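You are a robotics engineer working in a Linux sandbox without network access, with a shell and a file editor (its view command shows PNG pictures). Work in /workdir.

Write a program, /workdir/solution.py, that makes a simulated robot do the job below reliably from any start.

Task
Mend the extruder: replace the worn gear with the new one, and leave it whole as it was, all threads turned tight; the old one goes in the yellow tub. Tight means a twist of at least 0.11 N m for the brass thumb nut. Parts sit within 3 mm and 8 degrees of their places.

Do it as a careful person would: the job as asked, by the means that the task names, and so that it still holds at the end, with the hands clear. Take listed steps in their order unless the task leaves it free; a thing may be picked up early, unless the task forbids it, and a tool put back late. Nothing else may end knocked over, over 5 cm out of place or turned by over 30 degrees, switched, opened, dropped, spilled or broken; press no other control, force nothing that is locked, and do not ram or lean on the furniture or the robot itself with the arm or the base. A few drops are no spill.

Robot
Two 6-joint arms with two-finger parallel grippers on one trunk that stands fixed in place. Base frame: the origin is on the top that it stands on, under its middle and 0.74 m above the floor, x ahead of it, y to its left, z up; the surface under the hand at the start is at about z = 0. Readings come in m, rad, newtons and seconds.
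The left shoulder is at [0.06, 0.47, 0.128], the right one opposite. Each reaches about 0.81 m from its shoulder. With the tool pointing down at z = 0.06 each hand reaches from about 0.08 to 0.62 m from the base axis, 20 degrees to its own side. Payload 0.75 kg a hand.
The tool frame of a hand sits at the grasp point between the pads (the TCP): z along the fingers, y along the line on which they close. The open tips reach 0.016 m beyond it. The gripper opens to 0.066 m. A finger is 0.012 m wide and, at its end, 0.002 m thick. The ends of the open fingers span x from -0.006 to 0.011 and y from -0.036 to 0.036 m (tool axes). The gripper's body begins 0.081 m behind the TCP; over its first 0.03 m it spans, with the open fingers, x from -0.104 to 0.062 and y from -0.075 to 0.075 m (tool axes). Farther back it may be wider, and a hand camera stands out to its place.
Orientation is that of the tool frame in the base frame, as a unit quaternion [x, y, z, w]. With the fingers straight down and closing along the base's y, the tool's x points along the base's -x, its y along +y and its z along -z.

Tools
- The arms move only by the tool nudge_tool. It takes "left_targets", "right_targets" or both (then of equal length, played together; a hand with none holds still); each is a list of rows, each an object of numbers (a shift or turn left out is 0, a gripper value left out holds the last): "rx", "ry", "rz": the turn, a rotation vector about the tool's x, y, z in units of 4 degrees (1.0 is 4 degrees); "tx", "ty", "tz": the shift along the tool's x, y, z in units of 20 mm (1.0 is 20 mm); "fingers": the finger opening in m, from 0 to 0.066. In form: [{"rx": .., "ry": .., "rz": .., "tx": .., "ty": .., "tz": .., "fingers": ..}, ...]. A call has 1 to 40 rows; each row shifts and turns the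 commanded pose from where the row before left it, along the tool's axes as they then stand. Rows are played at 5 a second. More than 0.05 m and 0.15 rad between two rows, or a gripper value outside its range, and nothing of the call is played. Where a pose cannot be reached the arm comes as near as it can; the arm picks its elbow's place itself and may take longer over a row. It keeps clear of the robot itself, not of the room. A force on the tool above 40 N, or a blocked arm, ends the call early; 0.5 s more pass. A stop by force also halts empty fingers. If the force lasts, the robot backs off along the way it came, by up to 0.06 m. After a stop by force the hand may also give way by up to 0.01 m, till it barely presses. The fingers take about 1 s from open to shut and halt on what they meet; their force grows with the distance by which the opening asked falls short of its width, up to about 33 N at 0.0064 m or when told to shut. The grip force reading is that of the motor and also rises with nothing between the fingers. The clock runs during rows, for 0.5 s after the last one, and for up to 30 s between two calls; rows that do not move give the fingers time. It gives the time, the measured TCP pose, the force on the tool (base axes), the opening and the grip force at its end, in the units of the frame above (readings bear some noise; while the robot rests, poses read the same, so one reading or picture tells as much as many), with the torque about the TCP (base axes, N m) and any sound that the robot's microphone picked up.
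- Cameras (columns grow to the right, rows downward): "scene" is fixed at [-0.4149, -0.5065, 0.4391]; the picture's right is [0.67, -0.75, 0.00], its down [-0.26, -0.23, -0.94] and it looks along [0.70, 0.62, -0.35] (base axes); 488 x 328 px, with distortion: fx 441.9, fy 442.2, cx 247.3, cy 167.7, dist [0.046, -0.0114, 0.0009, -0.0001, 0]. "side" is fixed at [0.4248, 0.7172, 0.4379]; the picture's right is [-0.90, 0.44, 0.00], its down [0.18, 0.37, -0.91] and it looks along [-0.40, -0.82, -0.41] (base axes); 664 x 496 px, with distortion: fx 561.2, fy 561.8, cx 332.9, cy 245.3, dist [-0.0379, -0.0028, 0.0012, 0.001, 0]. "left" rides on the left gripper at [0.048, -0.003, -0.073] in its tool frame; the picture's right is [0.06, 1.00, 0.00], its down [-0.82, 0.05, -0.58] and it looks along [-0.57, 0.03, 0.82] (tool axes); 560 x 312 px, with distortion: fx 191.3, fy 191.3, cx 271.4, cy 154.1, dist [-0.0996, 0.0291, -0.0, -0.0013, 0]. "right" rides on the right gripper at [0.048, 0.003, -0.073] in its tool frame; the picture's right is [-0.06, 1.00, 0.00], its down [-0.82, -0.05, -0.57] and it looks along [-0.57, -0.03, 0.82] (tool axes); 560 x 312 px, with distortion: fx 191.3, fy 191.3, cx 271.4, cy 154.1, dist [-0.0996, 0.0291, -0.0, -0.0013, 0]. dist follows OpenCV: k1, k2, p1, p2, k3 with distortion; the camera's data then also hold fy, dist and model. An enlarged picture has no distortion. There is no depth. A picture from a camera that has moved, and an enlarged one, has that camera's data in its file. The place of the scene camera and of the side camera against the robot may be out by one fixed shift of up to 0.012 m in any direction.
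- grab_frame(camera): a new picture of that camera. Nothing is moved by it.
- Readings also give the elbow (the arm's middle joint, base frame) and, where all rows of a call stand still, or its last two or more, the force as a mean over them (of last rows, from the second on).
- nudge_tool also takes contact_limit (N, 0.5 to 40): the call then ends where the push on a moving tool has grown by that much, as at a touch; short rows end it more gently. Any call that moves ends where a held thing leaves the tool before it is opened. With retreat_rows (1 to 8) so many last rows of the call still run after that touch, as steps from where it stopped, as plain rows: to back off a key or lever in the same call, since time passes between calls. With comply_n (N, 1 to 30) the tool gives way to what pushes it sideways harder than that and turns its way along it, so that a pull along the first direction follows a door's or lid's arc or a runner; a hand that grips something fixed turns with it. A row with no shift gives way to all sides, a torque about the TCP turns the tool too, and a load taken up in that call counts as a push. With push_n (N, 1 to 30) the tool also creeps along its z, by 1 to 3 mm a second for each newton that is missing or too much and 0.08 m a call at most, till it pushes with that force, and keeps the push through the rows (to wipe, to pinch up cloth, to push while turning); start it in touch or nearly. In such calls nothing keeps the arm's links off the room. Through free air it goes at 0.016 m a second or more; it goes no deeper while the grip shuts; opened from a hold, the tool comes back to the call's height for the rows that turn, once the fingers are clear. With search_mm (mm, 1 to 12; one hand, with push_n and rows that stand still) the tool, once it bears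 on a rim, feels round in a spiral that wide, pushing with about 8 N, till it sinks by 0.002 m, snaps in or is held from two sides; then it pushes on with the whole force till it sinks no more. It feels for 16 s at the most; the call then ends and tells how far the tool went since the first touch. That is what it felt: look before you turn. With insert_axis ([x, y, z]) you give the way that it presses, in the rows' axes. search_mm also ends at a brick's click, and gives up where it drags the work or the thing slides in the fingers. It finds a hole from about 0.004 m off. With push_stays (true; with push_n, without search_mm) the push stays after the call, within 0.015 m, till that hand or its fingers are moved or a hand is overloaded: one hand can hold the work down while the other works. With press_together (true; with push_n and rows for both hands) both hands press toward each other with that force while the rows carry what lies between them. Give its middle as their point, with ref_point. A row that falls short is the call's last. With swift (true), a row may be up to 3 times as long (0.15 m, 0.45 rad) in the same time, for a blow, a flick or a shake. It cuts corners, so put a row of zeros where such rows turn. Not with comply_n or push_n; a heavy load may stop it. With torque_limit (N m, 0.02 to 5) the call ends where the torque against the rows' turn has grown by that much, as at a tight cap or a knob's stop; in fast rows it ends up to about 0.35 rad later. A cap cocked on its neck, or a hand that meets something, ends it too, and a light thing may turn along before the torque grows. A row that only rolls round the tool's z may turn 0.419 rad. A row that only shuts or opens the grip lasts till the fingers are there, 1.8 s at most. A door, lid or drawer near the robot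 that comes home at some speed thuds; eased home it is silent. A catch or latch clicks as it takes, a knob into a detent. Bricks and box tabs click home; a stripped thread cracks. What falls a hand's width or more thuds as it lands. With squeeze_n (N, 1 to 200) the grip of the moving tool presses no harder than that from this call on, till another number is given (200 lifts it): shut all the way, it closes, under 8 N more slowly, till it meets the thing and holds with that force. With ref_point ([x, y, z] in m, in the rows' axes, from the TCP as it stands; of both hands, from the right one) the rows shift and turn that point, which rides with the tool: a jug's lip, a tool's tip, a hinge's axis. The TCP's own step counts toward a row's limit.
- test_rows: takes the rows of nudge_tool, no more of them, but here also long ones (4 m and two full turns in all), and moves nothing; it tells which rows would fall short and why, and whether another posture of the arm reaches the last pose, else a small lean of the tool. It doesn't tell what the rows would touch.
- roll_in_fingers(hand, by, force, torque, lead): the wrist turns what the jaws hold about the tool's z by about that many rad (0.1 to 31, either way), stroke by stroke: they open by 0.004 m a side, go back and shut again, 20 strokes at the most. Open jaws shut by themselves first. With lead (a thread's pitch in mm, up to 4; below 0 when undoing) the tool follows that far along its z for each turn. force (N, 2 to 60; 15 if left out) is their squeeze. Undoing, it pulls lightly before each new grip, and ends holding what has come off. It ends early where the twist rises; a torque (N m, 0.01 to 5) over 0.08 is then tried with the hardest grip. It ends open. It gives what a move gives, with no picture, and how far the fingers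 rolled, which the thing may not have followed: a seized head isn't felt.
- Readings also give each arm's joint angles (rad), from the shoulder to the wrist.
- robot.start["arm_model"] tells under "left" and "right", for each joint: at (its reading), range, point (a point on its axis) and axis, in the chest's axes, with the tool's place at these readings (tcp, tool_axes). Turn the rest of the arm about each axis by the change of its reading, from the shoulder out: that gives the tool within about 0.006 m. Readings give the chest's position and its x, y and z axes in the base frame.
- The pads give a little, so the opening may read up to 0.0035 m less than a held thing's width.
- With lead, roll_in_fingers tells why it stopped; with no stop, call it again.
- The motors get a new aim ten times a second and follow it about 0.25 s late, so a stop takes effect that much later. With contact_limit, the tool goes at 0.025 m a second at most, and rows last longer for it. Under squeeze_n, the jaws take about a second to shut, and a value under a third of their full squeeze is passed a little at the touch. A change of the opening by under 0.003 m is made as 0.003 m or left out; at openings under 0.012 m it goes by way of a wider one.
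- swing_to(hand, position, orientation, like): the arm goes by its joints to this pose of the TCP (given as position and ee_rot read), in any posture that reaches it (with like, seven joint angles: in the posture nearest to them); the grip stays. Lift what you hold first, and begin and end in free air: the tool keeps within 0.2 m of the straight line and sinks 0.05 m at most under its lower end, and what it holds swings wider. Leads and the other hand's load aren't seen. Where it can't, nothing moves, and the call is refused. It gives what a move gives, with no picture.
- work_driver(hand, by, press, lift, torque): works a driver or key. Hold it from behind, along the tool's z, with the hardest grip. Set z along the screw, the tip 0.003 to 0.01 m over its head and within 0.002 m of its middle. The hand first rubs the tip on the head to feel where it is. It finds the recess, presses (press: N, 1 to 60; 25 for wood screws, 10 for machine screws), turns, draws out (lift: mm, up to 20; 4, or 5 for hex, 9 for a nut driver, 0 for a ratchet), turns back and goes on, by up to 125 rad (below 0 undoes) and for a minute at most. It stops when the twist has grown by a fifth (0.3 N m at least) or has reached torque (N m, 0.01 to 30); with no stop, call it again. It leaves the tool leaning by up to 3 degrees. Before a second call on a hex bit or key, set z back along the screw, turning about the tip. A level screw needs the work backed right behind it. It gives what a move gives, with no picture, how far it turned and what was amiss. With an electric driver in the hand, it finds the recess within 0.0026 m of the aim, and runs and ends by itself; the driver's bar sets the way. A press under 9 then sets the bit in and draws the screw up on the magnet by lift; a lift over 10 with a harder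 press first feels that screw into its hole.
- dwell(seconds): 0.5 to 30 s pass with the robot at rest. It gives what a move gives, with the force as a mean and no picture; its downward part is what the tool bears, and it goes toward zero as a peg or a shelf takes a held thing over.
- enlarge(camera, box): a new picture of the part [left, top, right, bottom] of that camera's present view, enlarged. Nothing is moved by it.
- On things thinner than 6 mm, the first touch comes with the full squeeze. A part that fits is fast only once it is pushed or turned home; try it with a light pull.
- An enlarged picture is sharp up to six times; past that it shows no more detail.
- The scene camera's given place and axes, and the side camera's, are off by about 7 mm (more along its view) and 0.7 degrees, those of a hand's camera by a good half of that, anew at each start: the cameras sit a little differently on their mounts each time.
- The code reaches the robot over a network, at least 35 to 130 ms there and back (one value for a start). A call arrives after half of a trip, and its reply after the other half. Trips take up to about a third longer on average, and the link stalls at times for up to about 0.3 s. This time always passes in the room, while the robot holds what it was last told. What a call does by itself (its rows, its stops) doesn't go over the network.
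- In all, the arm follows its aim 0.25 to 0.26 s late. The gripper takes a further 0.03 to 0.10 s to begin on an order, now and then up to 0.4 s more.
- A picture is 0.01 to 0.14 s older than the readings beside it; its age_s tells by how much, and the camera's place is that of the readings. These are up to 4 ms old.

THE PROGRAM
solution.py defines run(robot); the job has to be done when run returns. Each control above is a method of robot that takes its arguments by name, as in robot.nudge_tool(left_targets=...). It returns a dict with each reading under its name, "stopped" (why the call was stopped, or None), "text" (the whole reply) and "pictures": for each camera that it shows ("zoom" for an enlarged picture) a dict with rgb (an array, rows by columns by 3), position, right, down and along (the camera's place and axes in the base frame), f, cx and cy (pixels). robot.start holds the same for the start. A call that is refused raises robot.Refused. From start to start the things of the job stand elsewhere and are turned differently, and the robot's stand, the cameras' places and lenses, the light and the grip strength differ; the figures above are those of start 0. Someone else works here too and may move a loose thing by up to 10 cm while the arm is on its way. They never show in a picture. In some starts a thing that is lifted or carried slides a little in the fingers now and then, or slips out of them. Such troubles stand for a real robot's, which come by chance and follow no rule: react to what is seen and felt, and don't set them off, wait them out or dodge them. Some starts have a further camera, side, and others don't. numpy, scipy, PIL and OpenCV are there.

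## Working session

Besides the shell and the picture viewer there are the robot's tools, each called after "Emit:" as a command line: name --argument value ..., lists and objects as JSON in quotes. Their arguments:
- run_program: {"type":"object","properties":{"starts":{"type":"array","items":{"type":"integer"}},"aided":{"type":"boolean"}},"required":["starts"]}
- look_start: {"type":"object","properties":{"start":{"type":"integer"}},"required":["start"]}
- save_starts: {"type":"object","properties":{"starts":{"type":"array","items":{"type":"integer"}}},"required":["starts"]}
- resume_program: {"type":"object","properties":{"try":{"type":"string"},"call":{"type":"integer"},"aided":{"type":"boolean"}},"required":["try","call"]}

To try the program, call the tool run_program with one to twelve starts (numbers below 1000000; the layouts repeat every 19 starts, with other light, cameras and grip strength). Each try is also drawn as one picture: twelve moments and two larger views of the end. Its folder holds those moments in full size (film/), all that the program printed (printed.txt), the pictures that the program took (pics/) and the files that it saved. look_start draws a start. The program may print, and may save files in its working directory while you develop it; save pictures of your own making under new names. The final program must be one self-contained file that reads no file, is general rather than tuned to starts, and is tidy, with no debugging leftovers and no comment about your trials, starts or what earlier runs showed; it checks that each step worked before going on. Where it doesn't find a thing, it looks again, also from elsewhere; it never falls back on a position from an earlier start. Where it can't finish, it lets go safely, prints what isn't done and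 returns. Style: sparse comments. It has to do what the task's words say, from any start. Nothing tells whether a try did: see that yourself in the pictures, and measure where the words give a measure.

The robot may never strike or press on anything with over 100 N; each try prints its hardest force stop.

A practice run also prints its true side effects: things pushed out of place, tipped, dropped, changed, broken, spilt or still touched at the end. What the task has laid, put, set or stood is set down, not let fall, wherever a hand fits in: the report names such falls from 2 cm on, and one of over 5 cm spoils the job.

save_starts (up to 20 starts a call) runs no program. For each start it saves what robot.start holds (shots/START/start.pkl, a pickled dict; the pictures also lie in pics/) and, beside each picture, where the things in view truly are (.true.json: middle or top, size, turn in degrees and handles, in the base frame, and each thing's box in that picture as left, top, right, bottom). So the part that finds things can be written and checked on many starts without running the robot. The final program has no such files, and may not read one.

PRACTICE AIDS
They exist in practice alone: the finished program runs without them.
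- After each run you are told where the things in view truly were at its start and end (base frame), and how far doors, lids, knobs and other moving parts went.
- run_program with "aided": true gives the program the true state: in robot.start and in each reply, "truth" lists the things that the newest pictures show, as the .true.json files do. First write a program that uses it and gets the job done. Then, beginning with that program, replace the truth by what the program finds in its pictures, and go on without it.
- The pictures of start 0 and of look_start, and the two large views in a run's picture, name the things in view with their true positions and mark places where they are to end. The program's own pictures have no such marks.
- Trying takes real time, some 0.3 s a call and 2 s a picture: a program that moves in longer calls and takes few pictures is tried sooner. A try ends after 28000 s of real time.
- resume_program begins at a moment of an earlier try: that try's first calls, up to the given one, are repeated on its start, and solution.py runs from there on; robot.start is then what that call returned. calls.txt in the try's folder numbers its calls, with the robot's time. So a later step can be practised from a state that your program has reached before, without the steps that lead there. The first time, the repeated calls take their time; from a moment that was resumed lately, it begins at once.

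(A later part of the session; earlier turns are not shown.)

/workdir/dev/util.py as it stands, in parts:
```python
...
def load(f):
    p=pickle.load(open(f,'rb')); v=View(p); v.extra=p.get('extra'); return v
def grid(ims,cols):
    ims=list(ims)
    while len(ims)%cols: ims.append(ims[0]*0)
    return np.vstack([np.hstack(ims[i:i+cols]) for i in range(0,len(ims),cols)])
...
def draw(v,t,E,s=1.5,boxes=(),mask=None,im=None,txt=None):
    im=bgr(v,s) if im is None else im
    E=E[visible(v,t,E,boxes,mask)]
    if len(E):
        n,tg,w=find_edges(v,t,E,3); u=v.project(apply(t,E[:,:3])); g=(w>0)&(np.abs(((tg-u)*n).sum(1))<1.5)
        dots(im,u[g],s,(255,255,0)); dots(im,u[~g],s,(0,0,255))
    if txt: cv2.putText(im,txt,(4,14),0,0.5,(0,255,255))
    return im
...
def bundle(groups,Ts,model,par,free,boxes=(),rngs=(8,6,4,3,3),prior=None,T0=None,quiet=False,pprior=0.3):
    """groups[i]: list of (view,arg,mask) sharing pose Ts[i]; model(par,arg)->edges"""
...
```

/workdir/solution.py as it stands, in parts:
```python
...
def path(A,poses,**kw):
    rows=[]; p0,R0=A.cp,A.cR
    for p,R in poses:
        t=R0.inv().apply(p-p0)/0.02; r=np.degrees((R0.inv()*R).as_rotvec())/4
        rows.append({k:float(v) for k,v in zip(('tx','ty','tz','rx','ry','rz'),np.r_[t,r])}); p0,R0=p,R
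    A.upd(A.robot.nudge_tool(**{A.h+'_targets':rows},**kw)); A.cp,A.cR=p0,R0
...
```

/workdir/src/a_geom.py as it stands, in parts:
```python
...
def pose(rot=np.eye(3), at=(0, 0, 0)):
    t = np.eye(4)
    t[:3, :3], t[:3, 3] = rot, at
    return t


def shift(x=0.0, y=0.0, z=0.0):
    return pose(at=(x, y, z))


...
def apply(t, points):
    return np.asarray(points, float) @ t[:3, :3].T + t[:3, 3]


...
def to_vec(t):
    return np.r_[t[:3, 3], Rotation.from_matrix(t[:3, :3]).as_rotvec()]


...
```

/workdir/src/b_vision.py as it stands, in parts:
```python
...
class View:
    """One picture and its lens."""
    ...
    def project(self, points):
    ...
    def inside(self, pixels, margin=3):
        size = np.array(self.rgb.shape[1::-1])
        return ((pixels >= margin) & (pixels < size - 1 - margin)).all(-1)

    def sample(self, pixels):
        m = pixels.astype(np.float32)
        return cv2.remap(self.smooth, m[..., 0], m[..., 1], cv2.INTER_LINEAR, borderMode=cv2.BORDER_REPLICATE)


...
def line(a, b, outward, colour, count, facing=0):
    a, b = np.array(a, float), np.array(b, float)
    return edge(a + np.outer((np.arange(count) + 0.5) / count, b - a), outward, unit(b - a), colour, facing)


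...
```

```bash
cd /workdir; cat dev/util.py dev/base0.py dev/kin0.py dev/mont.py dev/t4.py; cat solution.py | tail -80
```

```text
import pickle,glob,os,sys
for _f in sorted(glob.glob('/workdir/src/*.py')):
    if os.path.basename(_f)[0] in os.environ.get('PARTS','abcdefghijklmnopqrstuvw'): exec(compile(open(_f).read(),_f,'exec'))
np.set_printoptions(precision=2,suppress=True,linewidth=200)
def load(f):
    p=pickle.load(open(f,'rb')); v=View(p); v.extra=p.get('extra'); return v
def grid(ims,cols):
    ims=list(ims)
    while len(ims)%cols: ims.append(ims[0]*0)
    return np.vstack([np.hstack(ims[i:i+cols]) for i in range(0,len(ims),cols)])
def bgr(v,s=1,g=0.75):
    im=cv2.resize(v.rgb[...,::-1],None,fx=s,fy=s,interpolation=cv2.INTER_CUBIC); return (255*(im/255.)**g).astype(np.uint8)
def dots(im,us,s,col,r=18):
    for u in us: cv2.circle(im,tuple(((u+.5)*s*16-8).astype(int)),r,col,-1,cv2.LINE_AA,4)
    return im
def draw(v,t,E,s=1.5,boxes=(),mask=None,im=None,txt=None):
    im=bgr(v,s) if im is None else im
    E=E[visible(v,t,E,boxes,mask)]
    if len(E):
        n,tg,w=find_edges(v,t,E,3); u=v.project(apply(t,E[:,:3])); g=(w>0)&(np.abs(((tg-u)*n).sum(1))<1.5)
        dots(im,u[g],s,(255,255,0)); dots(im,u[~g],s,(0,0,255))
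    if txt: cv2.putText(im,txt,(4,14),0,0.5,(0,255,255))
    return im
def ortho(v,T,z,half,res=0.1,c=(0,0),st=None):
    n=int(round(2*half/res)); x=-half+np.arange(n)*res; X,Y=np.meshgrid(x+c[0],-x+c[1]); m=v.project(apply(T,np.stack([X,Y,X*0+z],-1))).astype(np.float32)
    im=cv2.remap(v.rgb[...,::-1],m[...,0],m[...,1],cv2.INTER_CUBIC); im=(255*(im/255.)**0.65).astype(np.uint8)
    st=st or (5 if half>12 else 2)
    for g in range(-100,101,st):
        for ax in (0,1):
            i=int(round((g-c[0]+half)/res)) if ax==0 else int(round((half-g+c[1])/res))
            if 0<=i<len(x):
                sl=(slice(None,None,4),i) if ax==0 else (i,slice(None,None,4)); im[sl]=(255,255,0)
                cv2.putText(im,str(g),(i+1,10) if ax==0 else (0,i-2),0,0.35,(0,255,255))
    return im
def bundle(groups,Ts,model,par,free,boxes=(),rngs=(8,6,4,3,3),prior=None,T0=None,quiet=False,pprior=0.3):
    """groups[i]: list of (view,arg,mask) sharing pose Ts[i]; model(par,arg)->edges"""
    par=dict(par); nv=len(groups); nf=len(free); T0=list(Ts) if T0 is None else T0; Ts=list(Ts)
    for rng in rngs:
        M=[]
        for i,g in enumerate(groups):
            for v,arg,mask in g:
                E=model(par,arg); ok=visible(v,Ts[i],E,boxes(arg) if callable(boxes) else boxes,mask)
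                if ok.any(): M.append((i,v,arg,ok,*find_edges(v,Ts[i],E[ok],rng)))
        for it in range(4):
            H=np.eye(6*nv+nf)*1e-6; b=np.zeros(6*nv+nf); sc=max(rng/1.5*0.75**it,0.6); st=[]; cache={}
            for i,v,arg,ok,n,tg,w in M:
                key=repr(arg)
                if key not in cache: cache[key]=[model(par,arg)]+[model({**par,k:par[k]+1e-3},arg) for k in free]
                Es=cache[key]; u,Jm=pixel_jacobian(v,Ts[i],Es[0][ok,:3],n); r=((tg-u)*n).sum(1)
                Jm=np.c_[tuple([Jm]+[((v.project(apply(Ts[i],e[ok,:3]))-u)*n).sum(1)/1e-3 for e in Es[1:]])]
                ww=w/(1+(r/sc)**2)**2; ix=np.r_[6*i+np.arange(6),6*nv+np.arange(nf)].astype(int)
                H[np.ix_(ix,ix)]+=Jm.T@(Jm*ww[:,None]); b[ix]+=Jm.T@(ww*r)
                good=(w>0)&(np.abs(r)<1.5); st.append((good.mean(),np.sqrt(np.mean(r[good]**2)) if good.any() else 9))
            if prior is not None:
                K=1/np.r_[prior[:3],np.radians(prior[3:])]**2
                for i in range(nv):
                    ix=6*i+np.arange(6); H[ix,ix]+=K; b[ix]-=K*to_vec(inv(T0[i])@Ts[i])
            ix=6*nv+np.arange(nf); H[ix,ix]+=pprior
            d=np.linalg.solve(H,b); Ts=[T@from_vec(d[6*i:6*i+6]) for i,T in enumerate(Ts)]
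            for j,k in enumerate(free): par[k]+=d[6*nv+j]
    if not quiet:
        sd=np.sqrt(np.diag(np.linalg.inv(H))[6*nv:])*0.4
        print(', '.join('%s=%.2f(%.2f)'%(k,par[k],s) for k,s in zip(free,sd))); st=np.array(st); print('share mean %.2f min %.2f rms %.2f'%(st[:,0].mean(),st[:,0].min(),st[:,1].mean()))
    return Ts,par
import numpy as np, cv2, pickle, time
from scipy.spatial.transform import Rotation as Rot
np.set_printoptions(precision=4, suppress=True, linewidth=200)

def save(name, pic, extra=None):
    cv2.imwrite(name+'.png', cv2.cvtColor(pic['rgb'], cv2.COLOR_RGB2BGR))
    pic=dict(pic); pic['extra']=extra
    pickle.dump(pic, open(name+'.pkl','wb'))

def down(yaw):
    return Rot.from_euler('z', yaw, degrees=True)*Rot.from_quat([0,1,0,0])

class Arm:
    def __init__(s, robot, h):
        s.robot=robot; s.h=h; s.upd(robot.start); s.cp=s.p.copy(); s.cR=s.R
    def upd(s, r):
        s.r=r; s.p=np.array(r[s.h+'_position']); s.R=Rot.from_quat(r[s.h+'_ee_rot']); s.w=r[s.h+'_width']; s.f=np.array(r[s.h+'_force'])
    def show(s, tag=''):
        print(tag,'t',s.r['time'],'p',s.p,'err mm',((s.p-s.cp)*1000).round(1),'deg',np.degrees((s.R*s.cR.inv()).as_rotvec()).round(2),'f',s.f,'w',s.w,'stop',s.r['stopped'], list(s.r['pictures']))
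    def swing(s,p,R):
        s.upd(s.robot.swing_to(hand=s.h, position=list(map(float,p)), orientation=list(map(float,R.as_quat())))); s.cp=np.array(p,float); s.cR=R
    def go(s,p,R=None,step=0.02,fingers=None,hold=0,**kw):
        R=s.cR if R is None else R
        p=np.array(p,float)
        rv=(s.cR.inv()*R).as_rotvec()
        n=int(max(1,np.ceil(np.linalg.norm(p-s.cp)/step),np.ceil(np.linalg.norm(rv)/0.12)))
        rows=[]; Rc=s.cR
        for i in range(n):
            t=Rc.inv().apply((p-s.cp)/n)/0.02; r=np.degrees(rv/n)/4
            row=dict(tx=t[0],ty=t[1],tz=t[2],rx=r[0],ry=r[1],rz=r[2])
            row={k:float(v) for k,v in row.items()}
            if fingers is not None: row['fingers']=fingers
            rows.append(row); Rc=Rc*Rot.from_rotvec(rv/n)
        rows+=[{'tx':0.0}]*hold
        s.upd(s.robot.nudge_tool(**{s.h+'_targets':rows},**kw)); s.cp=p; s.cR=R
    def pic(s,name,box=None):
        if box is None: pic=s.robot.grab_frame(camera=s.h)['pictures'][s.h]
        else: pic=s.robot.enlarge(camera=s.h,box=box)['pictures']['zoom']
        save(name,pic,dict(p=s.p,q=s.R.as_quat(),w=s.w,j=s.r[s.h+'_joint angles'])); return pic
import numpy as np
from scipy.spatial.transform import Rotation as Rot
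J=[0,1,3,4,5,6]
class Kin:
    def __init__(s,m,chest=np.array([0,0,0.128])):
        s.at=np.array(m['at'])[J]; s.pt=np.array(m['point'])[J]+chest; s.ax=np.array(m['axis'])[J]; s.ax/=np.linalg.norm(s.ax,axis=1)[:,None]
        s.tcp=np.array(m['tcp'])+chest; s.R0=Rot.from_matrix(np.array(m['tool_axes']).T).as_matrix()
    def fk(s,q):
        R=np.eye(3); t=np.zeros(3); A=[];P=[]
        for i in range(6):
            A.append(R@s.ax[i]); P.append(R@s.pt[i]+t)
            Ri=Rot.from_rotvec(s.ax[i]*(q[i]-s.at[i])).as_matrix()
            t=t+R@(s.pt[i]-Ri@s.pt[i]); R=R@Ri
        p=R@s.tcp+t; A=np.array(A)
        return p,R@s.R0,np.vstack([np.cross(A,p-np.array(P)).T,A.T])
    def ik(s,p,R,q):
        q=np.array(q,float)
        for i in range(20):
            p0,R0,Jm=s.fk(q); e=np.r_[p-p0,Rot.from_matrix(R@R0.T).as_rotvec()]
            q+=np.linalg.solve(Jm,e)
            if np.abs(e).max()<1e-9: break
        return q
import sys,cv2,numpy as np,os
out=sys.argv[1]; cols=int(sys.argv[2]); fs=sys.argv[3:]
ims=[]
for f in fs:
    im=cv2.imread(f)
    if im is None: continue
    if ims and im.shape!=ims[0].shape: im=cv2.resize(im,(ims[0].shape[1],ims[0].shape[0]))
    g=float(os.environ.get('G',1))
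    if g!=1: im=(255*(im/255.)**(1/g)).astype(np.uint8)
    cv2.putText(im,os.path.basename(f)[:-4],(4,14),0,0.5,(0,255,255),1); ims.append(im)
while len(ims)%cols: ims.append(ims[0]*0)
m=np.vstack([np.hstack(ims[i:i+cols]) for i in range(0,len(ims),cols)])
s=float(os.environ.get('S',1))
if s!=1: m=cv2.resize(m,None,fx=s,fy=s,interpolation=cv2.INTER_AREA if s<1 else cv2.INTER_CUBIC)
cv2.imwrite(out,m)
exec(open('dev/util.py').read())
pics,Ts=pickle.load(open('dev/t2.pkl','rb')); V=[View(p) for p in pics]
def model(p,arg):
    e=[block((0,0,p['h']),(p['sx'],p['sy']),0,BLUE,(30,24),4), block((0,0,97.7),(p['a'],p['a']),92.3,GREEN,(16,16),4)]
    for s in (1,-1):
        e+=[ring((p['d']*s,p['d']*s,p['nz']),p['nr'],BRASS,40,-1), ring((p['d']*s,-p['d']*s,p['hz']),p['hr'],negative(GREEN),12),
            block((s*p['cx'],0,p['cz']),(p['cw'],p['ch']),10,RED,(4,12),1.5), ring((s*p['scx'],0,p['scz']),p['scr'],negative(RED),12)]
    for y,k in ((0,'l0'),(1,'l1'),(-1,'l1'),(2,'l2'),(-2,'l2'),(3,'l3'),(-3,'l3')):
        e.append(rectangle((0,y*p['pitch'],98),(p[k],p['sw']),negative(GREEN),(6,1),1.0))
    return np.vstack(e)
I=np.eye(4)
BOX=[(I,(-21,-21,10),(21,21,97.5)),(I,(5,5,101),(26,26,110.2)),(I,(-26,-26,101),(-5,-5,110.2)),(I,(12,-37,50),(26,10,58))]
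par=dict(sx=65,sy=50,h=9.5,a=21,nr=9.7,nz=110.6,hr=2.2,hz=97.5,d=15.5,cx=26.3,cz=28,cw=5,ch=14,scx=26.3,scz=29,scr=2.7,l0=17,l1=16,l2=11,l3=9,sw=1.3,pitch=5)
Ts,par=bundle([[(v,None,None)] for v in V],Ts,model,par,[k for k in par if k not in('pitch',)],BOX)
cv2.imwrite('pics/m.png',grid([draw(v,T,model(par,0),1.1,BOX) for v,T in list(zip(V,Ts))[:9]],3))
pickle.dump((pics,Ts,par),open('dev/t4.pkl','wb'))
    def go(s,p,R=None,step=0.02,fingers=None,hold=0,**kw):
        R=s.cR if R is None else R
        p=np.array(p,float)
        rv=(s.cR.inv()*R).as_rotvec()
        n=int(max(1,np.ceil(np.linalg.norm(p-s.cp)/step),np.ceil(np.linalg.norm(rv)/0.12)))
        rows=[]; Rc=s.cR
        for i in range(n):
            t=Rc.inv().apply((p-s.cp)/n)/0.02; r=np.degrees(rv/n)/4
            row=dict(tx=t[0],ty=t[1],tz=t[2],rx=r[0],ry=r[1],rz=r[2])
            row={k:float(v) for k,v in row.items()}
            if fingers is not None: row['fingers']=fingers
            rows.append(row); Rc=Rc*Rot.from_rotvec(rv/n)
        rows+=[{'tx':0.0}]*hold
        s.upd(s.robot.nudge_tool(**{s.h+'_targets':rows},**kw)); s.cp=p; s.cR=R
    def pic(s,name,box=None):
        if box is None: pic=s.robot.grab_frame(camera=s.h)['pictures'][s.h]
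        else: pic=s.robot.enlarge(camera=s.h,box=box)['pictures']['zoom']
        save(name,pic,dict(p=s.p,q=s.R.as_quat(),w=s.w,j=s.r[s.h+'_joint angles'])); return pic
import numpy as np
from scipy.spatial.transform import Rotation as Rot
J=[0,1,3,4,5,6]
class Kin:
    def __init__(s,m,chest=np.array([0,0,0.128])):
        s.at=np.array(m['at'])[J]; s.pt=np.array(m['point'])[J]+chest; s.ax=np.array(m['axis'])[J]; s.ax/=np.linalg.norm(s.ax,axis=1)[:,None]
        s.tcp=np.array(m['tcp'])+chest; s.R0=Rot.from_matrix(np.array(m['tool_axes']).T).as_matrix()
    def fk(s,q):
        R=np.eye(3); t=np.zeros(3); A=[];P=[]
        for i in range(6):
            A.append(R@s.ax[i]); P.append(R@s.pt[i]+t)
            Ri=Rot.from_rotvec(s.ax[i]*(q[i]-s.at[i])).as_matrix()
            t=t+R@(s.pt[i]-Ri@s.pt[i]); R=R@Ri
        p=R@s.tcp+t; A=np.array(A)
        return p,R@s.R0,np.vstack([np.cross(A,p-np.array(P)).T,A.T])
    def ik(s,p,R,q):
        q=np.array(q,float)
        for i in range(20):
            p0,R0,Jm=s.fk(q); e=np.r_[p-p0,Rot.from_matrix(R@R0.T).as_rotvec()]
            q+=np.linalg.solve(Jm,e)
            if np.abs(e).max()<1e-9: break
        return q
def path(A,poses,**kw):
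    rows=[]; p0,R0=A.cp,A.cR
    for p,R in poses:
        t=R0.inv().apply(p-p0)/0.02; r=np.degrees((R0.inv()*R).as_rotvec())/4
        rows.append({k:float(v) for k,v in zip(('tx','ty','tz','rx','ry','rz'),np.r_[t,r])}); p0,R0=p,R
    A.upd(A.robot.nudge_tool(**{A.h+'_targets':rows},**kw)); A.cp,A.cR=p0,R0
def run(robot):
    tr={t['name']:t for t in robot.start['truth'] if 'centre' in t}
    c=np.array(tr['extruder motor']['centre'])*[1,1,0]; yaw=tr['extruder motor']['yaw']
    L=Arm(robot,'left'); A=Arm(robot,'right')
    if c[1]>0: L,A=A,L
    L.swing([0.2,0.38 if L.h=='left' else -0.38,0.25],down(0))
    k=Kin(robot.start['arm_model'][A.h])
    log=[]
    def lg(tag,pic=False):
        r=dict(A.r); r.pop('truth',None); log.append((tag,A.cp.copy(),A.cR.as_quat(),r))
        if pic: A.pic('p%03d'%(len(log)-1),[175,20,375,132])
    A.swing(c+[0,0,0.2],down(yaw+90)); lg('swing')
    A.go(c+[0,0,0.155]); lg('down',1)
    q0=k.ik(A.cp,A.cR.as_matrix(),np.array(A.r[A.h+'_joint angles'])[J])
    def P(dq):
        p,R,_=k.fk(q0+np.array(dq)*1e-3); return p,Rot.from_matrix(R)
    back=np.array([-15,-35,35,15,-15,-20.])
    rng=np.random.default_rng(1)
    for i in range(8):
        path(A,[P(back),P(back),P(back*0.5),P(back*0)]); lg('same',1)
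    for i in range(8):
        d=rng.normal(size=6)*4
        path(A,[P(d+back),P(d+back),P(d+back*0.5),P(d)]); lg('diff',1)
    for i in range(8):
        d=rng.normal(size=6)*4
        path(A,[P(d+back*a) for a in (1,1,.8,.6,.45,.3,.2,.1,.05,0)]); lg('slow',1)
    amp=np.array([10,22,-22,10,10,14.])
    for i in range(8):
        d=rng.normal(size=6)*4
        path(A,[P(d+amp*a) for a in (1,-.95,.9,-.85,.8,-.75,.7,-.65,.6,-.55,.5,-.45,.4,-.3,0)]); lg('wig1',1)
    for i in range(8):
        d=rng.normal(size=6)*4
        path(A,[P(d+amp*a) for a in (1,1,-.85,-.85,.7,.7,-.6,-.6,.5,.5,-.4,-.4,.3,.3,0)]); lg('wig2',1)
    pickle.dump((log,robot.start['arm_model'],A.h),open('log.pkl','wb'))
```

```bash
cd /workdir; ls runs/005_start4 runs/005_start7 | head -120; G=1.3 python3 dev/mont.py pics/m.png 3 runs/005_start4/rf66_w.png runs/005_start4/rf42_w.png runs/005_start4/rf20_w.png runs/005_start4/rf66_raw.png runs/005_start4/rf0_w.png runs/005_start4/rf0_t.png runs/005_start4/rr1.png runs/005_start4/rr4.png runs/008_start4/p001.png
```

```text
runs/005_start4:
calls.txt
film
film.png
lf0_raw.pkl
lf0_raw.png
lf0_t.pkl
lf0_t.png
lf0_w.pkl
lf0_w.png
lf20_raw.pkl
lf20_raw.png
lf20_t.pkl
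lf20_t.png
lf20_w.pkl
lf20_w.png
lf30_raw.pkl
lf30_raw.png
lf30_t.pkl
lf30_t.png
lf30_w.pkl
lf30_w.png
lf42_raw.pkl
lf42_raw.png
lf42_t.pkl
lf42_t.png
lf42_w.pkl
lf42_w.png
lf54_raw.pkl
lf54_raw.png
lf54_t.pkl
lf54_t.png
lf54_w.pkl
lf54_w.png
lf66_raw.pkl
lf66_raw.png
lf66_t.pkl
lf66_t.png
lf66_w.pkl
lf66_w.png
log.pkl
lr13.pkl
lr13.png
lr14.pkl
lr14.png
lr15.pkl
lr15.png
lr16.pkl
lr16.png
lr17.pkl
lr17.png
lr18.pkl
lr18.png
lr19.pkl
lr19.png
lr20.pkl
lr20.png
lr21.pkl
lr21.png
lr22.pkl
lr22.png
lr23.pkl
lr23.png
lr24.pkl
lr24.png
pics
printed.txt
rf0_raw.pkl
rf0_raw.png
rf0_t.pkl
rf0_t.png
rf0_w.pkl
rf0_w.png
rf20_raw.pkl
rf20_raw.png
rf20_t.pkl
rf20_t.png
rf20_w.pkl
rf20_w.png
rf30_raw.pkl
rf30_raw.png
rf30_t.pkl
rf30_t.png
rf30_w.pkl
rf30_w.png
rf42_raw.pkl
rf42_raw.png
rf42_t.pkl
rf42_t.png
rf42_w.pkl
rf42_w.png
rf54_raw.pkl
rf54_raw.png
rf54_t.pkl
rf54_t.png
rf54_w.pkl
rf54_w.png
rf66_raw.pkl
rf66_raw.png
rf66_t.pkl
rf66_t.png
rf66_w.pkl
rf66_w.png
rr1.pkl
rr1.png
rr10.pkl
rr10.png
rr11.pkl
rr11.png
rr12.pkl
rr12.png
rr2.pkl
rr2.png
rr3.pkl
rr3.png
rr4.pkl
rr4.png
rr5.pkl
rr5.png
rr6.pkl
```

View /workdir/pics/m.png

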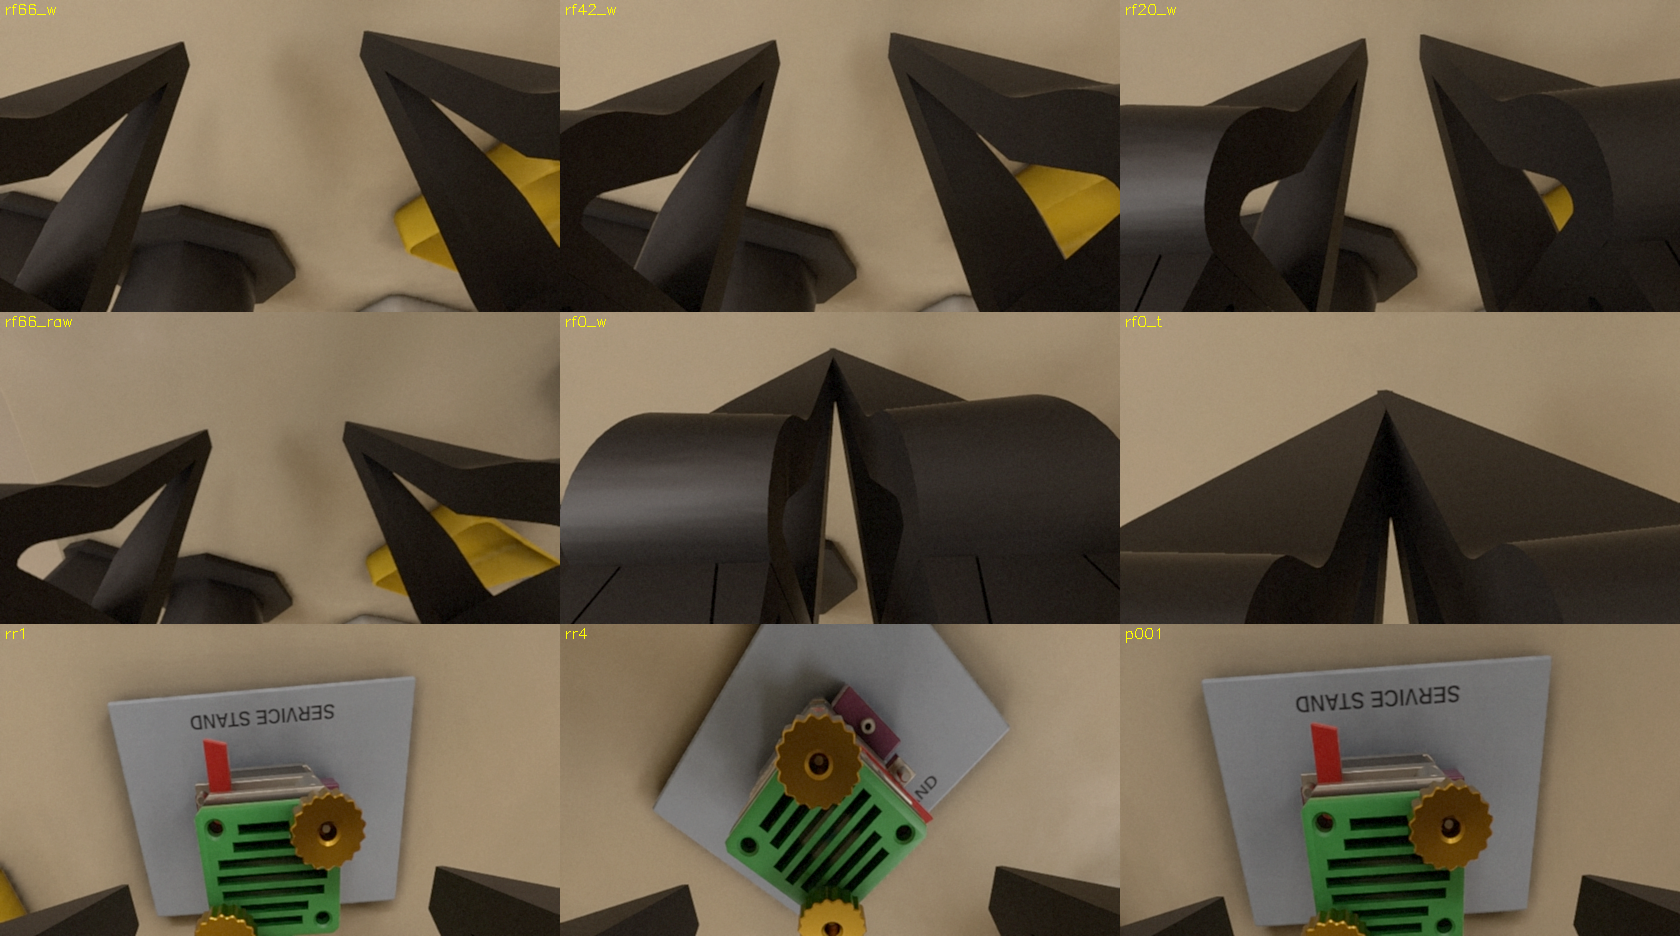

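View /workdir/start0/pics/000_side.png

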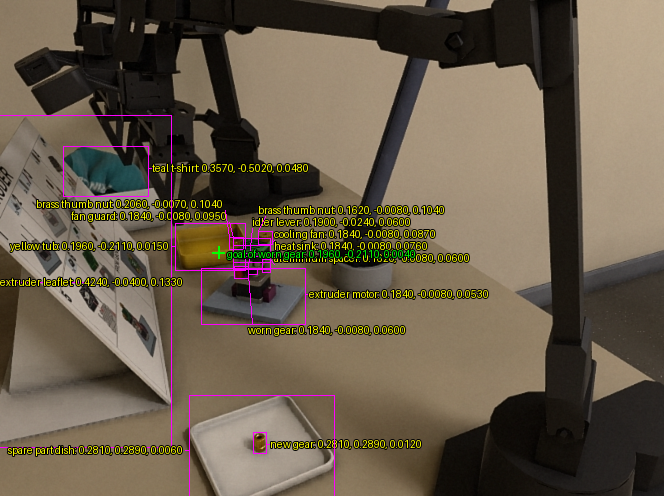

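```bash
cd /workdir; cat > dev/f1.py <<'E'
exec(open('dev/util.py').read())
def tool(e): return pose(Rotation.from_quat(e['q']).as_matrix(),1000*np.array(e['p']))
groups=[];Ts=[];names=[]
for s in (4,7):
    for h in 'rl':
        g=[]
        for w in (66,54,42,30,20):
            for k in 'wt':
                f=f'runs/005_start{s}/{h}f{w}_{k}.pkl'
                if not os.path.exists(f): continue
                v=load(f); g.append((v,round(1000*v.extra['w'],2),None))
        if g:
            groups.append(g); Ts.append(inv(g[0][0].pose)@tool(g[0][0].extra)); names.append(f'{s}{h}')
            print(s,h,[a for _,a,_ in g], to_vec(inv(Ts[-1]))[:3])
def model(p,w):
    e=[]
    for s in (1,-1):
        y=w/2
        A=np.array([p['xa'],s*(y+p['ya']),16]); B=np.array([p['xb'],s*(y+p['yb']),p['zb']])
        A2=np.array([p['xe'],s*(y+p['ye']),p['ze']])
        C=np.array([p['xc'],s*(y+p['yc']),-14]); D=np.array([p['xd'],s*(y+p['yd']),-14])
        B2=np.array([p['xf'],s*(y+p['yf']),16])
        e+=[line(A*.85+B*.15,B*.85+A*.15,(0,-s,0),DARK,6),line(A2*.9+C*.1,C,(1,0,1),DARK,14),line(B2*.93+D*.07,D,(0,-s,0),DARK,14)]
    return np.vstack(e)
par=dict(xa=3,ya=0,xb=-3,yb=0,zb=16,xe=3,ye=1,ze=16,xc=10,yc=14,xd=-10,yd=1,xf=-3,yf=0)
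if __name__=='__main__':
    ims=[]
    for g,T in zip(groups,Ts):
        for v,w,_ in (g[0],g[5],g[8]): ims.append(draw(v,T,model(par,w),1))
    cv2.imwrite('pics/m.png',grid(ims,3))
E
python3 dev/f1.py
```

```text
4 r [66.1, 66.1, 54.0, 54.0, 41.9, 41.9, 30.1, 30.1, 20.0, 20.0] [ 48.29   2.24 -72.49]
4 l [66.1, 66.1, 54.0, 54.0, 41.9, 41.9, 30.1, 30.1, 20.0, 20.0] [ 46.69  -2.81 -72.61]
7 r [65.9, 65.9, 54.0, 54.0, 42.0, 42.0, 30.0, 30.0, 20.0, 20.0] [ 48.81   2.55 -72.55]
7 l [65.9, 65.9, 54.0, 54.0, 42.0, 42.0, 30.0, 30.0, 20.0, 20.0] [ 46.7   -3.09 -72.8 ]
```

View /workdir/pics/m.png

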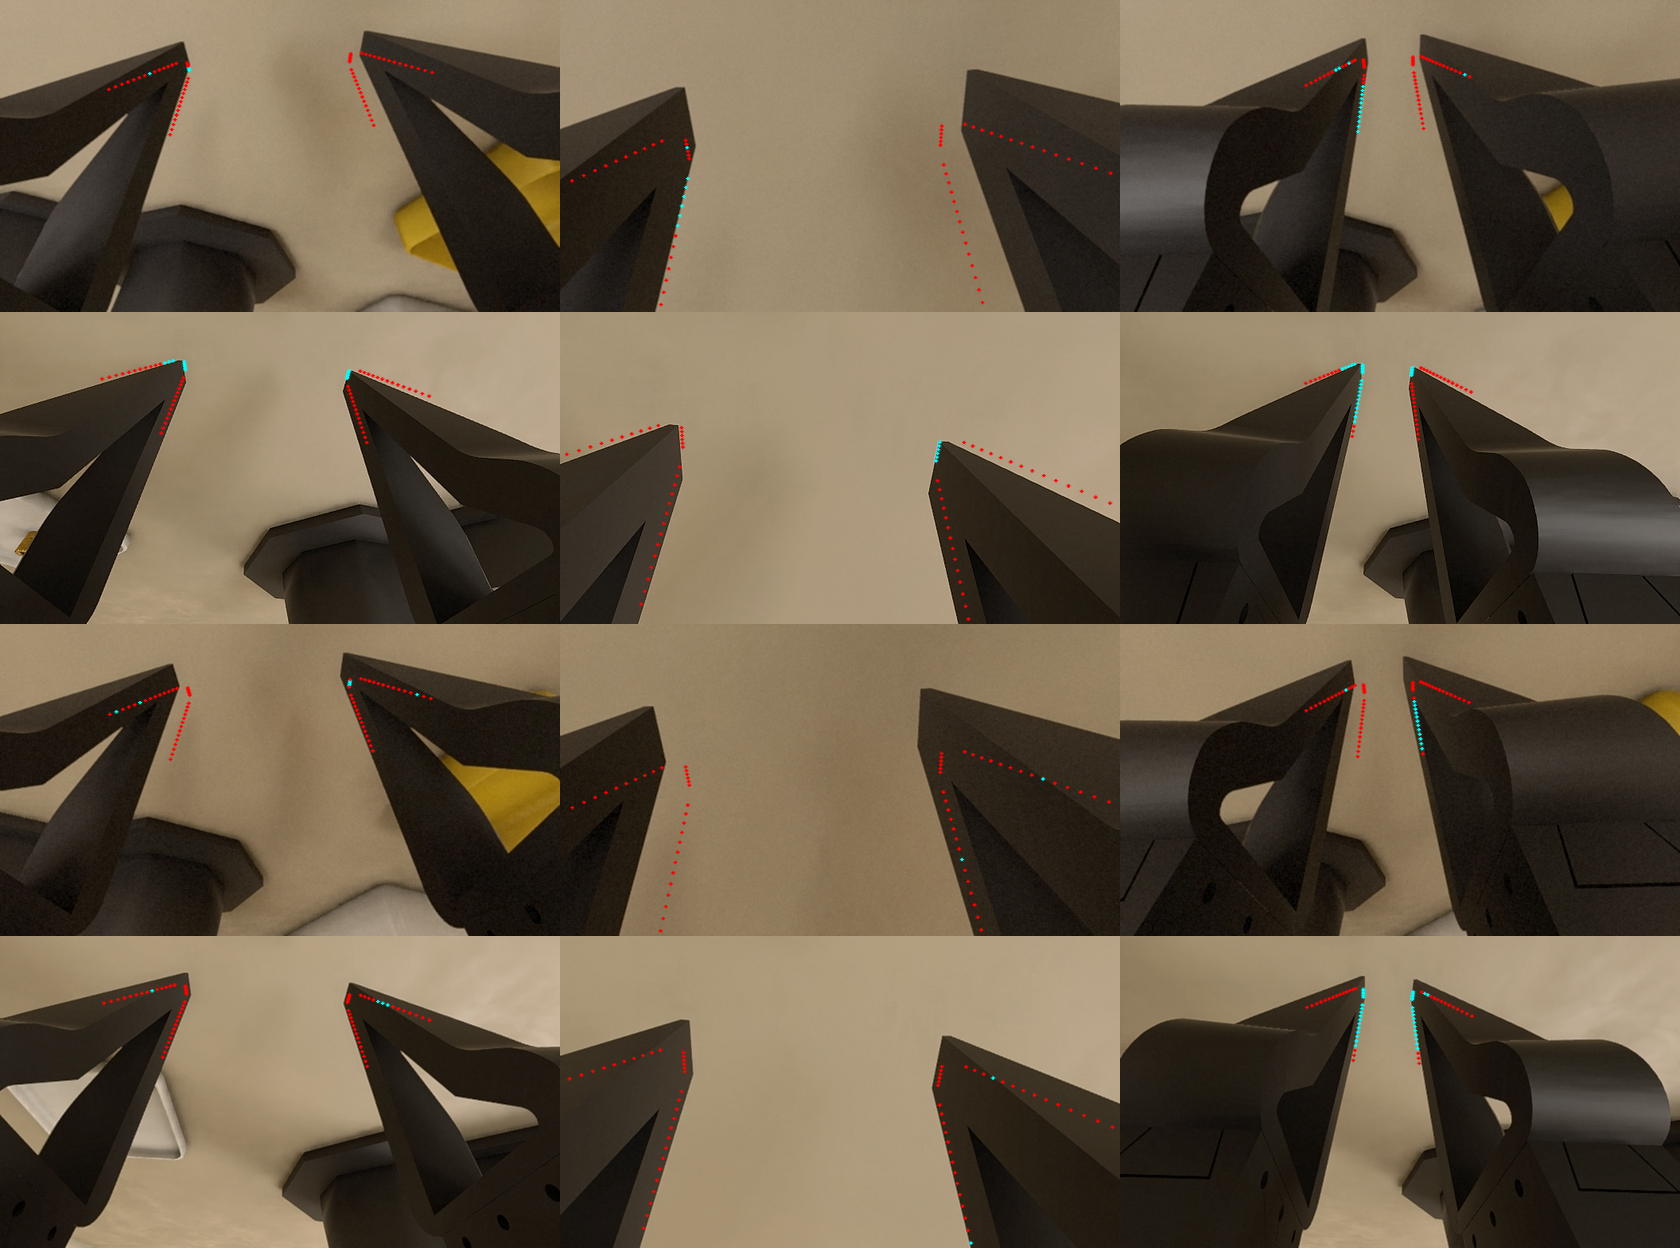

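```bash
cd /workdir; cat >> src/b_vision.py <<'E'


def grid_of(*axes):
    return np.stack(np.meshgrid(*axes, indexing="ij"), -1).reshape(-1, len(axes))


def spread(half, step):
    return np.arange(-half, half + step / 2, step)


def best_shift(view, t, edges, shifts, gap, mask=None):
    """Which of the shifts (model axes) lays the edges best on the picture, and its score."""
    points = edges[None, :, :3] + shifts[:, None]
    inner = view.project(apply(t, points - gap * edges[:, 6:9]))
    outer = view.project(apply(t, points + gap * edges[:, 6:9]))
    a, b = view.sample(inner), view.sample(outer)
    score = ((a - b) * edges[:, 9:12]).sum(2) / ((a.max(2) + b.max(2)) / 2 + 20)
    seen = view.inside(inner) & view.inside(outer)
    if mask is not None:
        m = ((inner + outer) / 2).astype(np.float32)
        seen &= cv2.remap(mask, m[..., 0], m[..., 1], cv2.INTER_NEAREST) == 0
    score = (np.clip(score, -0.1, 0.25) * seen).mean(1) / 0.25
    return shifts[score.argmax()], score.max()
E
cat > dev/f2.py <<'E'
exec(open('dev/f1.py').read().split("if __name__")[0])
par.update(xa=5,xb=-3.5,xe=5,xf=-3.5,yc=16,xc=10)
T0=list(Ts)
for i,g in enumerate(groups):
    v,w,_=g[0]; s,sc=best_shift(v,Ts[i],model(par,w),grid_of(*[spread(10,1)]*3),1.0); print(names[i],s,sc); Ts[i]=Ts[i]@shift(*s)
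Ts,par=bundle(groups,Ts,model,par,[k for k in par if k not in('ze',)],rngs=(14,10,8,6,4,3,3),prior=[4,4,4,.5,.5,.5],T0=T0,pprior=0.05)
for n,a,b in zip(names,T0,Ts): print(n,to_vec(inv(b))[:3]-to_vec(inv(a))[:3],np.degrees(to_vec(inv(a)@b)[3:]))
ims=[]
for g,T in zip(groups,Ts):
    for v,w,_ in (g[0],g[5],g[8]): ims.append(draw(v,T,model(par,w),1))
cv2.imwrite('pics/m.png',grid(ims,3))
pickle.dump((Ts,T0,par),open('dev/f2.pkl','wb'))
E
python3 dev/f2.py
```

```text
4 r [66.1, 66.1, 54.0, 54.0, 41.9, 41.9, 30.1, 30.1, 20.0, 20.0] [ 48.29   2.24 -72.49]
4 l [66.1, 66.1, 54.0, 54.0, 41.9, 41.9, 30.1, 30.1, 20.0, 20.0] [ 46.69  -2.81 -72.61]
7 r [65.9, 65.9, 54.0, 54.0, 42.0, 42.0, 30.0, 30.0, 20.0, 20.0] [ 48.81   2.55 -72.55]
7 l [65.9, 65.9, 54.0, 54.0, 42.0, 42.0, 30.0, 30.0, 20.0, 20.0] [ 46.7   -3.09 -72.8 ]
4r [ 7.  2. -3.] 1.0
4l [-3. -1.  0.] 1.0
7r [ 7. -3.  2.] 1.0
7l [-1.  0.  6.] 1.0
xa=-2.03(0.59), ya=-0.07(0.08), xb=-3.12(0.79), yb=0.23(0.18), zb=12.93(1.69), xe=8.03(0.59), ye=2.11(0.34), xc=14.14(0.59), yc=15.04(0.34), xd=-12.85(0.58), yd=2.96(0.08), xf=-2.01(0.58), yf=-0.08(0.08)
share mean 1.00 min 1.00 rms 0.22
4r [-4.98 -1.99  3.8 ] [-0.14 -0.32 -0.12]
4l [5.67 0.23 1.04] [-0.1  -0.04  0.26]
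7r [-3.53  3.63 -0.73] [ 0.16  0.41 -0.33]
7l [ 2.79 -0.43 -4.16] [-0.06 -0.05  0.17]
```

View /workdir/pics/m.png

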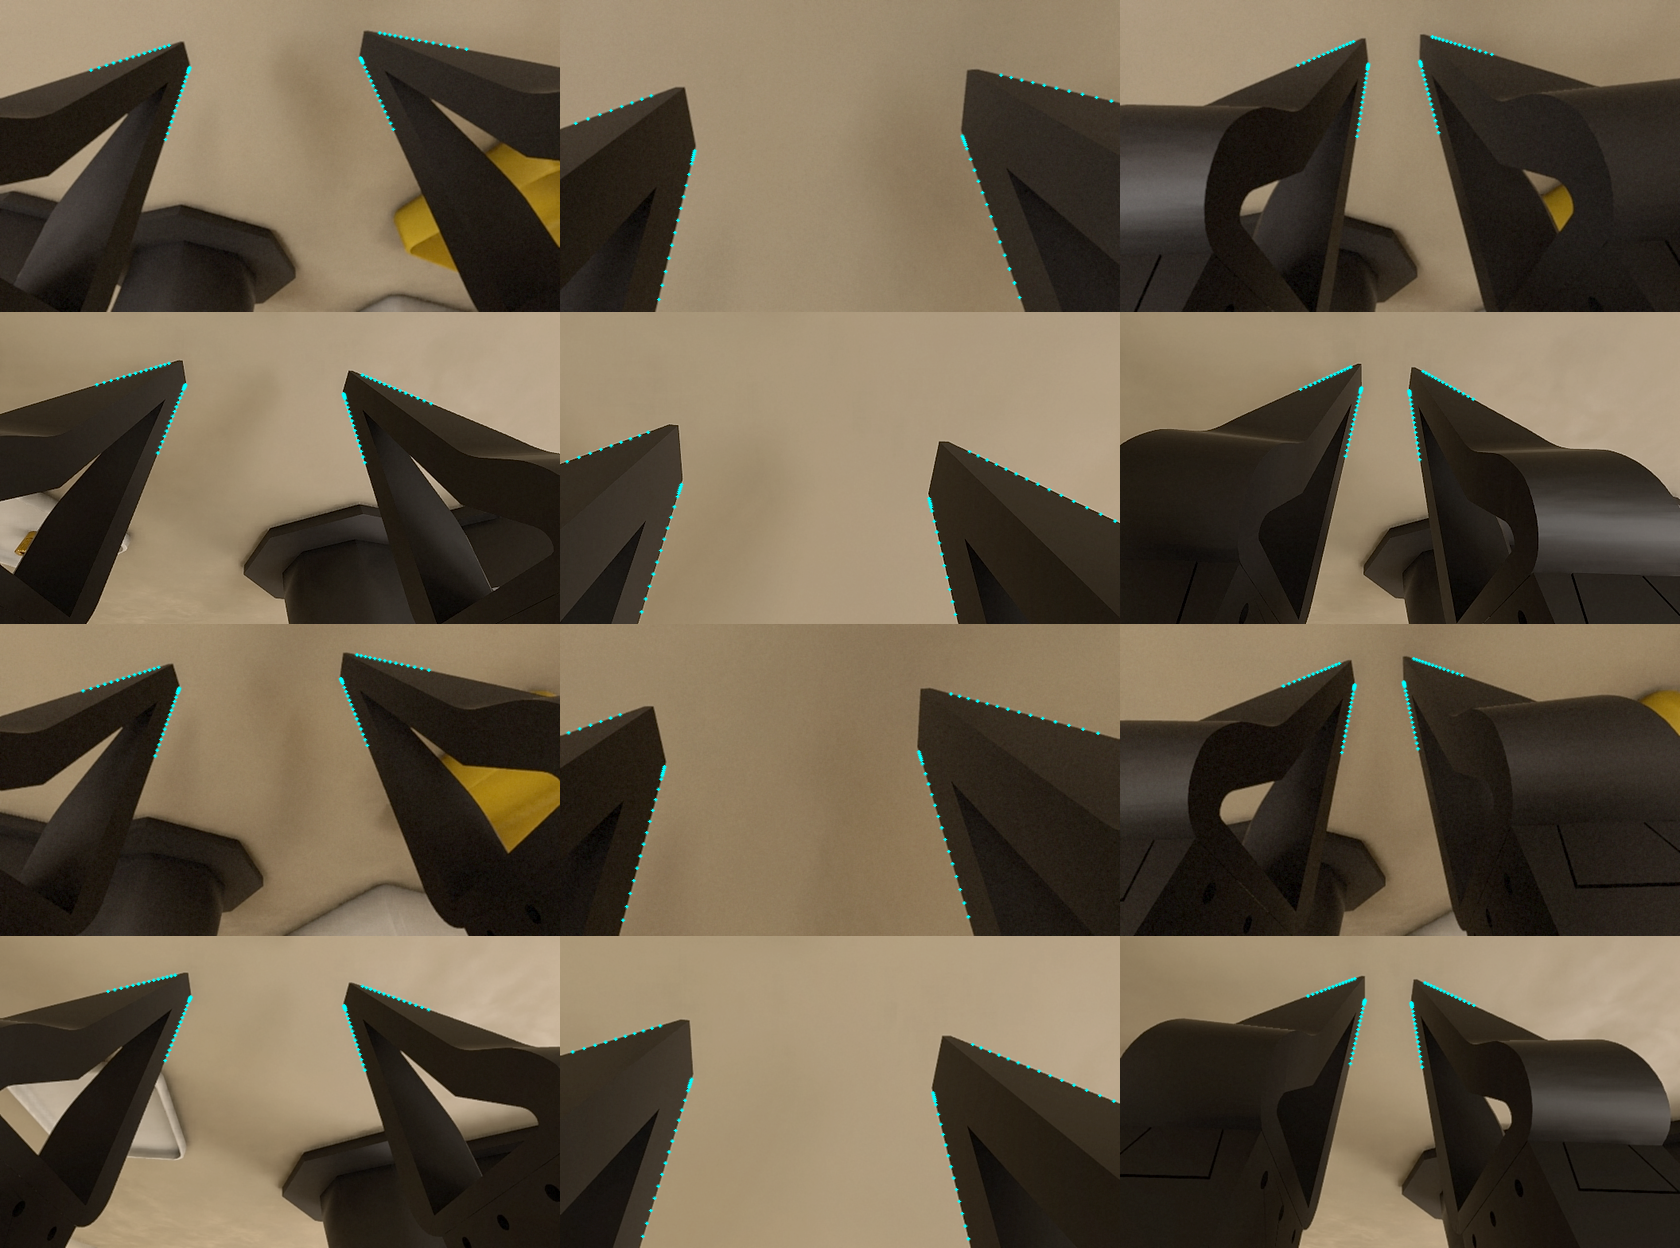

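```bash
cd /workdir; cat > dev/f3.py <<'E'
exec(open('dev/f1.py').read().split("if __name__")[0])
Ts,T0,par=pickle.load(open('dev/f2.pkl','rb'))
def model(p,w):
    e=[]
    for s in (1,-1):
        y=w/2
        A=np.array([7,s*(y+p['ya']),p['za']]); B=np.array([-1,s*(y+p['yb']),p['zb']])
        A2=np.array([p['xe'],s*(y+p['ye']),14]); C=np.array([p['xc'],s*(y+p['yc']),-14])
        B2=np.array([p['xf'],s*(y+p['yf']),14]); D=np.array([p['xd'],s*(y+p['yd']),-30])
        e+=[line(A,B,(0,-s,0),DARK,6),line(A2,C,(1,0,1),DARK,14),line(B2,D,(0,-s,0),DARK,14)]
    return np.vstack(e)
par=dict(ya=0,za=16,yb=0,zb=16,xe=8.4,ye=3,xc=14.1,yc=15,xf=-2.7,yf=0.1,xd=-18.6,yd=4.6)
Ts,par=bundle(groups,Ts,model,par,list(par),rngs=(4,3,3,3),prior=[4,4,4,.4,.4,.4],T0=T0,pprior=0.05)
for n,a,b in zip(names,T0,Ts): print(n,to_vec(inv(b))[:3]-to_vec(inv(a))[:3],np.degrees(to_vec(inv(a)@b)[3:]))
pickle.dump((Ts,T0,par),open('dev/f3.pkl','wb'))
res={'left':[],'right':[]}
for s in range(19):
    st=pickle.load(open(f'shots/{s}/start.pkl','rb'))
    for h in res:
        v=View(st['pictures'][h]); w=1000*st[h+'_width']
        T=inv(v.pose)@pose(Rotation.from_quat(st[h+'_ee_rot']).as_matrix(),1000*np.array(st[h+'_position']))
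        sh,sc=best_shift(v,T,model(par,w),grid_of(*[spread(10,1)]*3),1.0)
        f=Fit([(v,model(par,w),None)],T@shift(*sh),(3,2,2),[9,9,9,.3,.3,.3])
        res[h].append(np.r_[to_vec(inv(f.pose))[:3]-to_vec(inv(T))[:3],f.share,to_vec(inv(T))[:3]])
for h in res:
    r=np.array(res[h]); print(h,r[:,:4].T,r.mean(0),r.std(0),np.linalg.norm(r[:,:3],axis=1),sep='\n')
E
python3 dev/f3.py
```

```text
4 r [66.1, 66.1, 54.0, 54.0, 41.9, 41.9, 30.1, 30.1, 20.0, 20.0] [ 48.29   2.24 -72.49]
4 l [66.1, 66.1, 54.0, 54.0, 41.9, 41.9, 30.1, 30.1, 20.0, 20.0] [ 46.69  -2.81 -72.61]
7 r [65.9, 65.9, 54.0, 54.0, 42.0, 42.0, 30.0, 30.0, 20.0, 20.0] [ 48.81   2.55 -72.55]
7 l [65.9, 65.9, 54.0, 54.0, 42.0, 42.0, 30.0, 30.0, 20.0, 20.0] [ 46.7   -3.09 -72.8 ]
ya=-0.03(0.02), za=16.60(0.65), yb=-0.14(0.02), zb=16.32(0.65), xe=8.46(0.62), ye=2.94(0.30), xc=14.09(0.62), yc=15.20(0.30), xf=-2.68(0.63), yf=0.10(0.07), xd=-18.64(0.64), yd=4.62(0.07)
share mean 1.00 min 0.99 rms 0.23
4r [-5.02 -1.8   3.81] [-0.27 -0.35 -0.17]
4l [5.75 0.17 1.11] [-0.05  0.01  0.26]
7r [-3.59  3.78 -0.74] [ 0.07  0.37 -0.36]
7l [ 2.82 -0.44 -4.17] [-0.04 -0.04  0.16]
left
[[-5.11  4.08 -2.14  2.49  5.24 -0.59  2.54  2.21 -4.54  2.58  2.21 -0.7  -0.81 -0.71  4.55 -0.73  1.53  2.53 -1.08]
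 [-5.23 -2.71  2.69 -2.87 -0.9   0.18  0.63 -1.71  4.84  0.37  2.61  1.49 -0.24  1.79  1.84 -3.98  1.28  1.69  3.43]
 [ 3.74 -9.86 -4.16 -0.17  0.99  1.66 -8.49 -3.91  3.58  1.59 -0.38 -2.53  0.87  3.73 -4.    4.99 -6.13 -8.37  2.7 ]
 [ 0.97  0.99  1.    1.    1.    0.99  1.    1.    1.    0.99  1.    0.99  1.    1.    0.96  1.    1.    1.    0.99]]
[  0.71   0.27  -1.27   0.99  47.74  -2.78 -72.56]
[2.79 2.56 4.48 0.01 0.96 0.97 0.29]
[ 8.22 11.01  5.4   3.8   5.41  1.77  8.88  4.81  7.54  3.05  3.44  3.02  1.21  4.2   6.33  6.42  6.45  8.91  4.49]
right
[[-0.79  4.    2.23 -2.19 -5.22 -6.01 -0.77 -3.36  3.4   2.24 -4.62 -0.45  0.9  -3.92  4.72 -0.28  2.29 -3.16 -0.79]
 [-2.32  0.28  2.9   2.74 -3.07 -3.6  -1.23  2.47  3.76 -2.31  4.04 -1.46  2.11  3.95  0.59  0.45 -0.02 -3.03 -1.07]
 [-3.28 -7.22 -9.62  3.37  3.84  5.49 -3.   -0.93 -4.46 -6.8   0.95 -4.51 -6.43  8.51 -1.68 -3.62 -2.34  5.05  5.37]
 [ 1.    0.85  1.    0.97  0.99  0.99  1.    1.    1.    1.    1.    0.97  0.93  1.    1.    0.99  1.    1.    0.94]]
[ -0.62   0.27  -1.12   0.98  47.82   2.88 -72.2 ]
[3.14 2.5  5.   0.04 0.78 0.81 0.14]
[ 4.09  8.26 10.29  4.86  7.17  8.9   3.33  4.27  6.75  7.52  6.21  4.76  6.83 10.17  5.05  3.66  3.27  6.68  5.54]
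```

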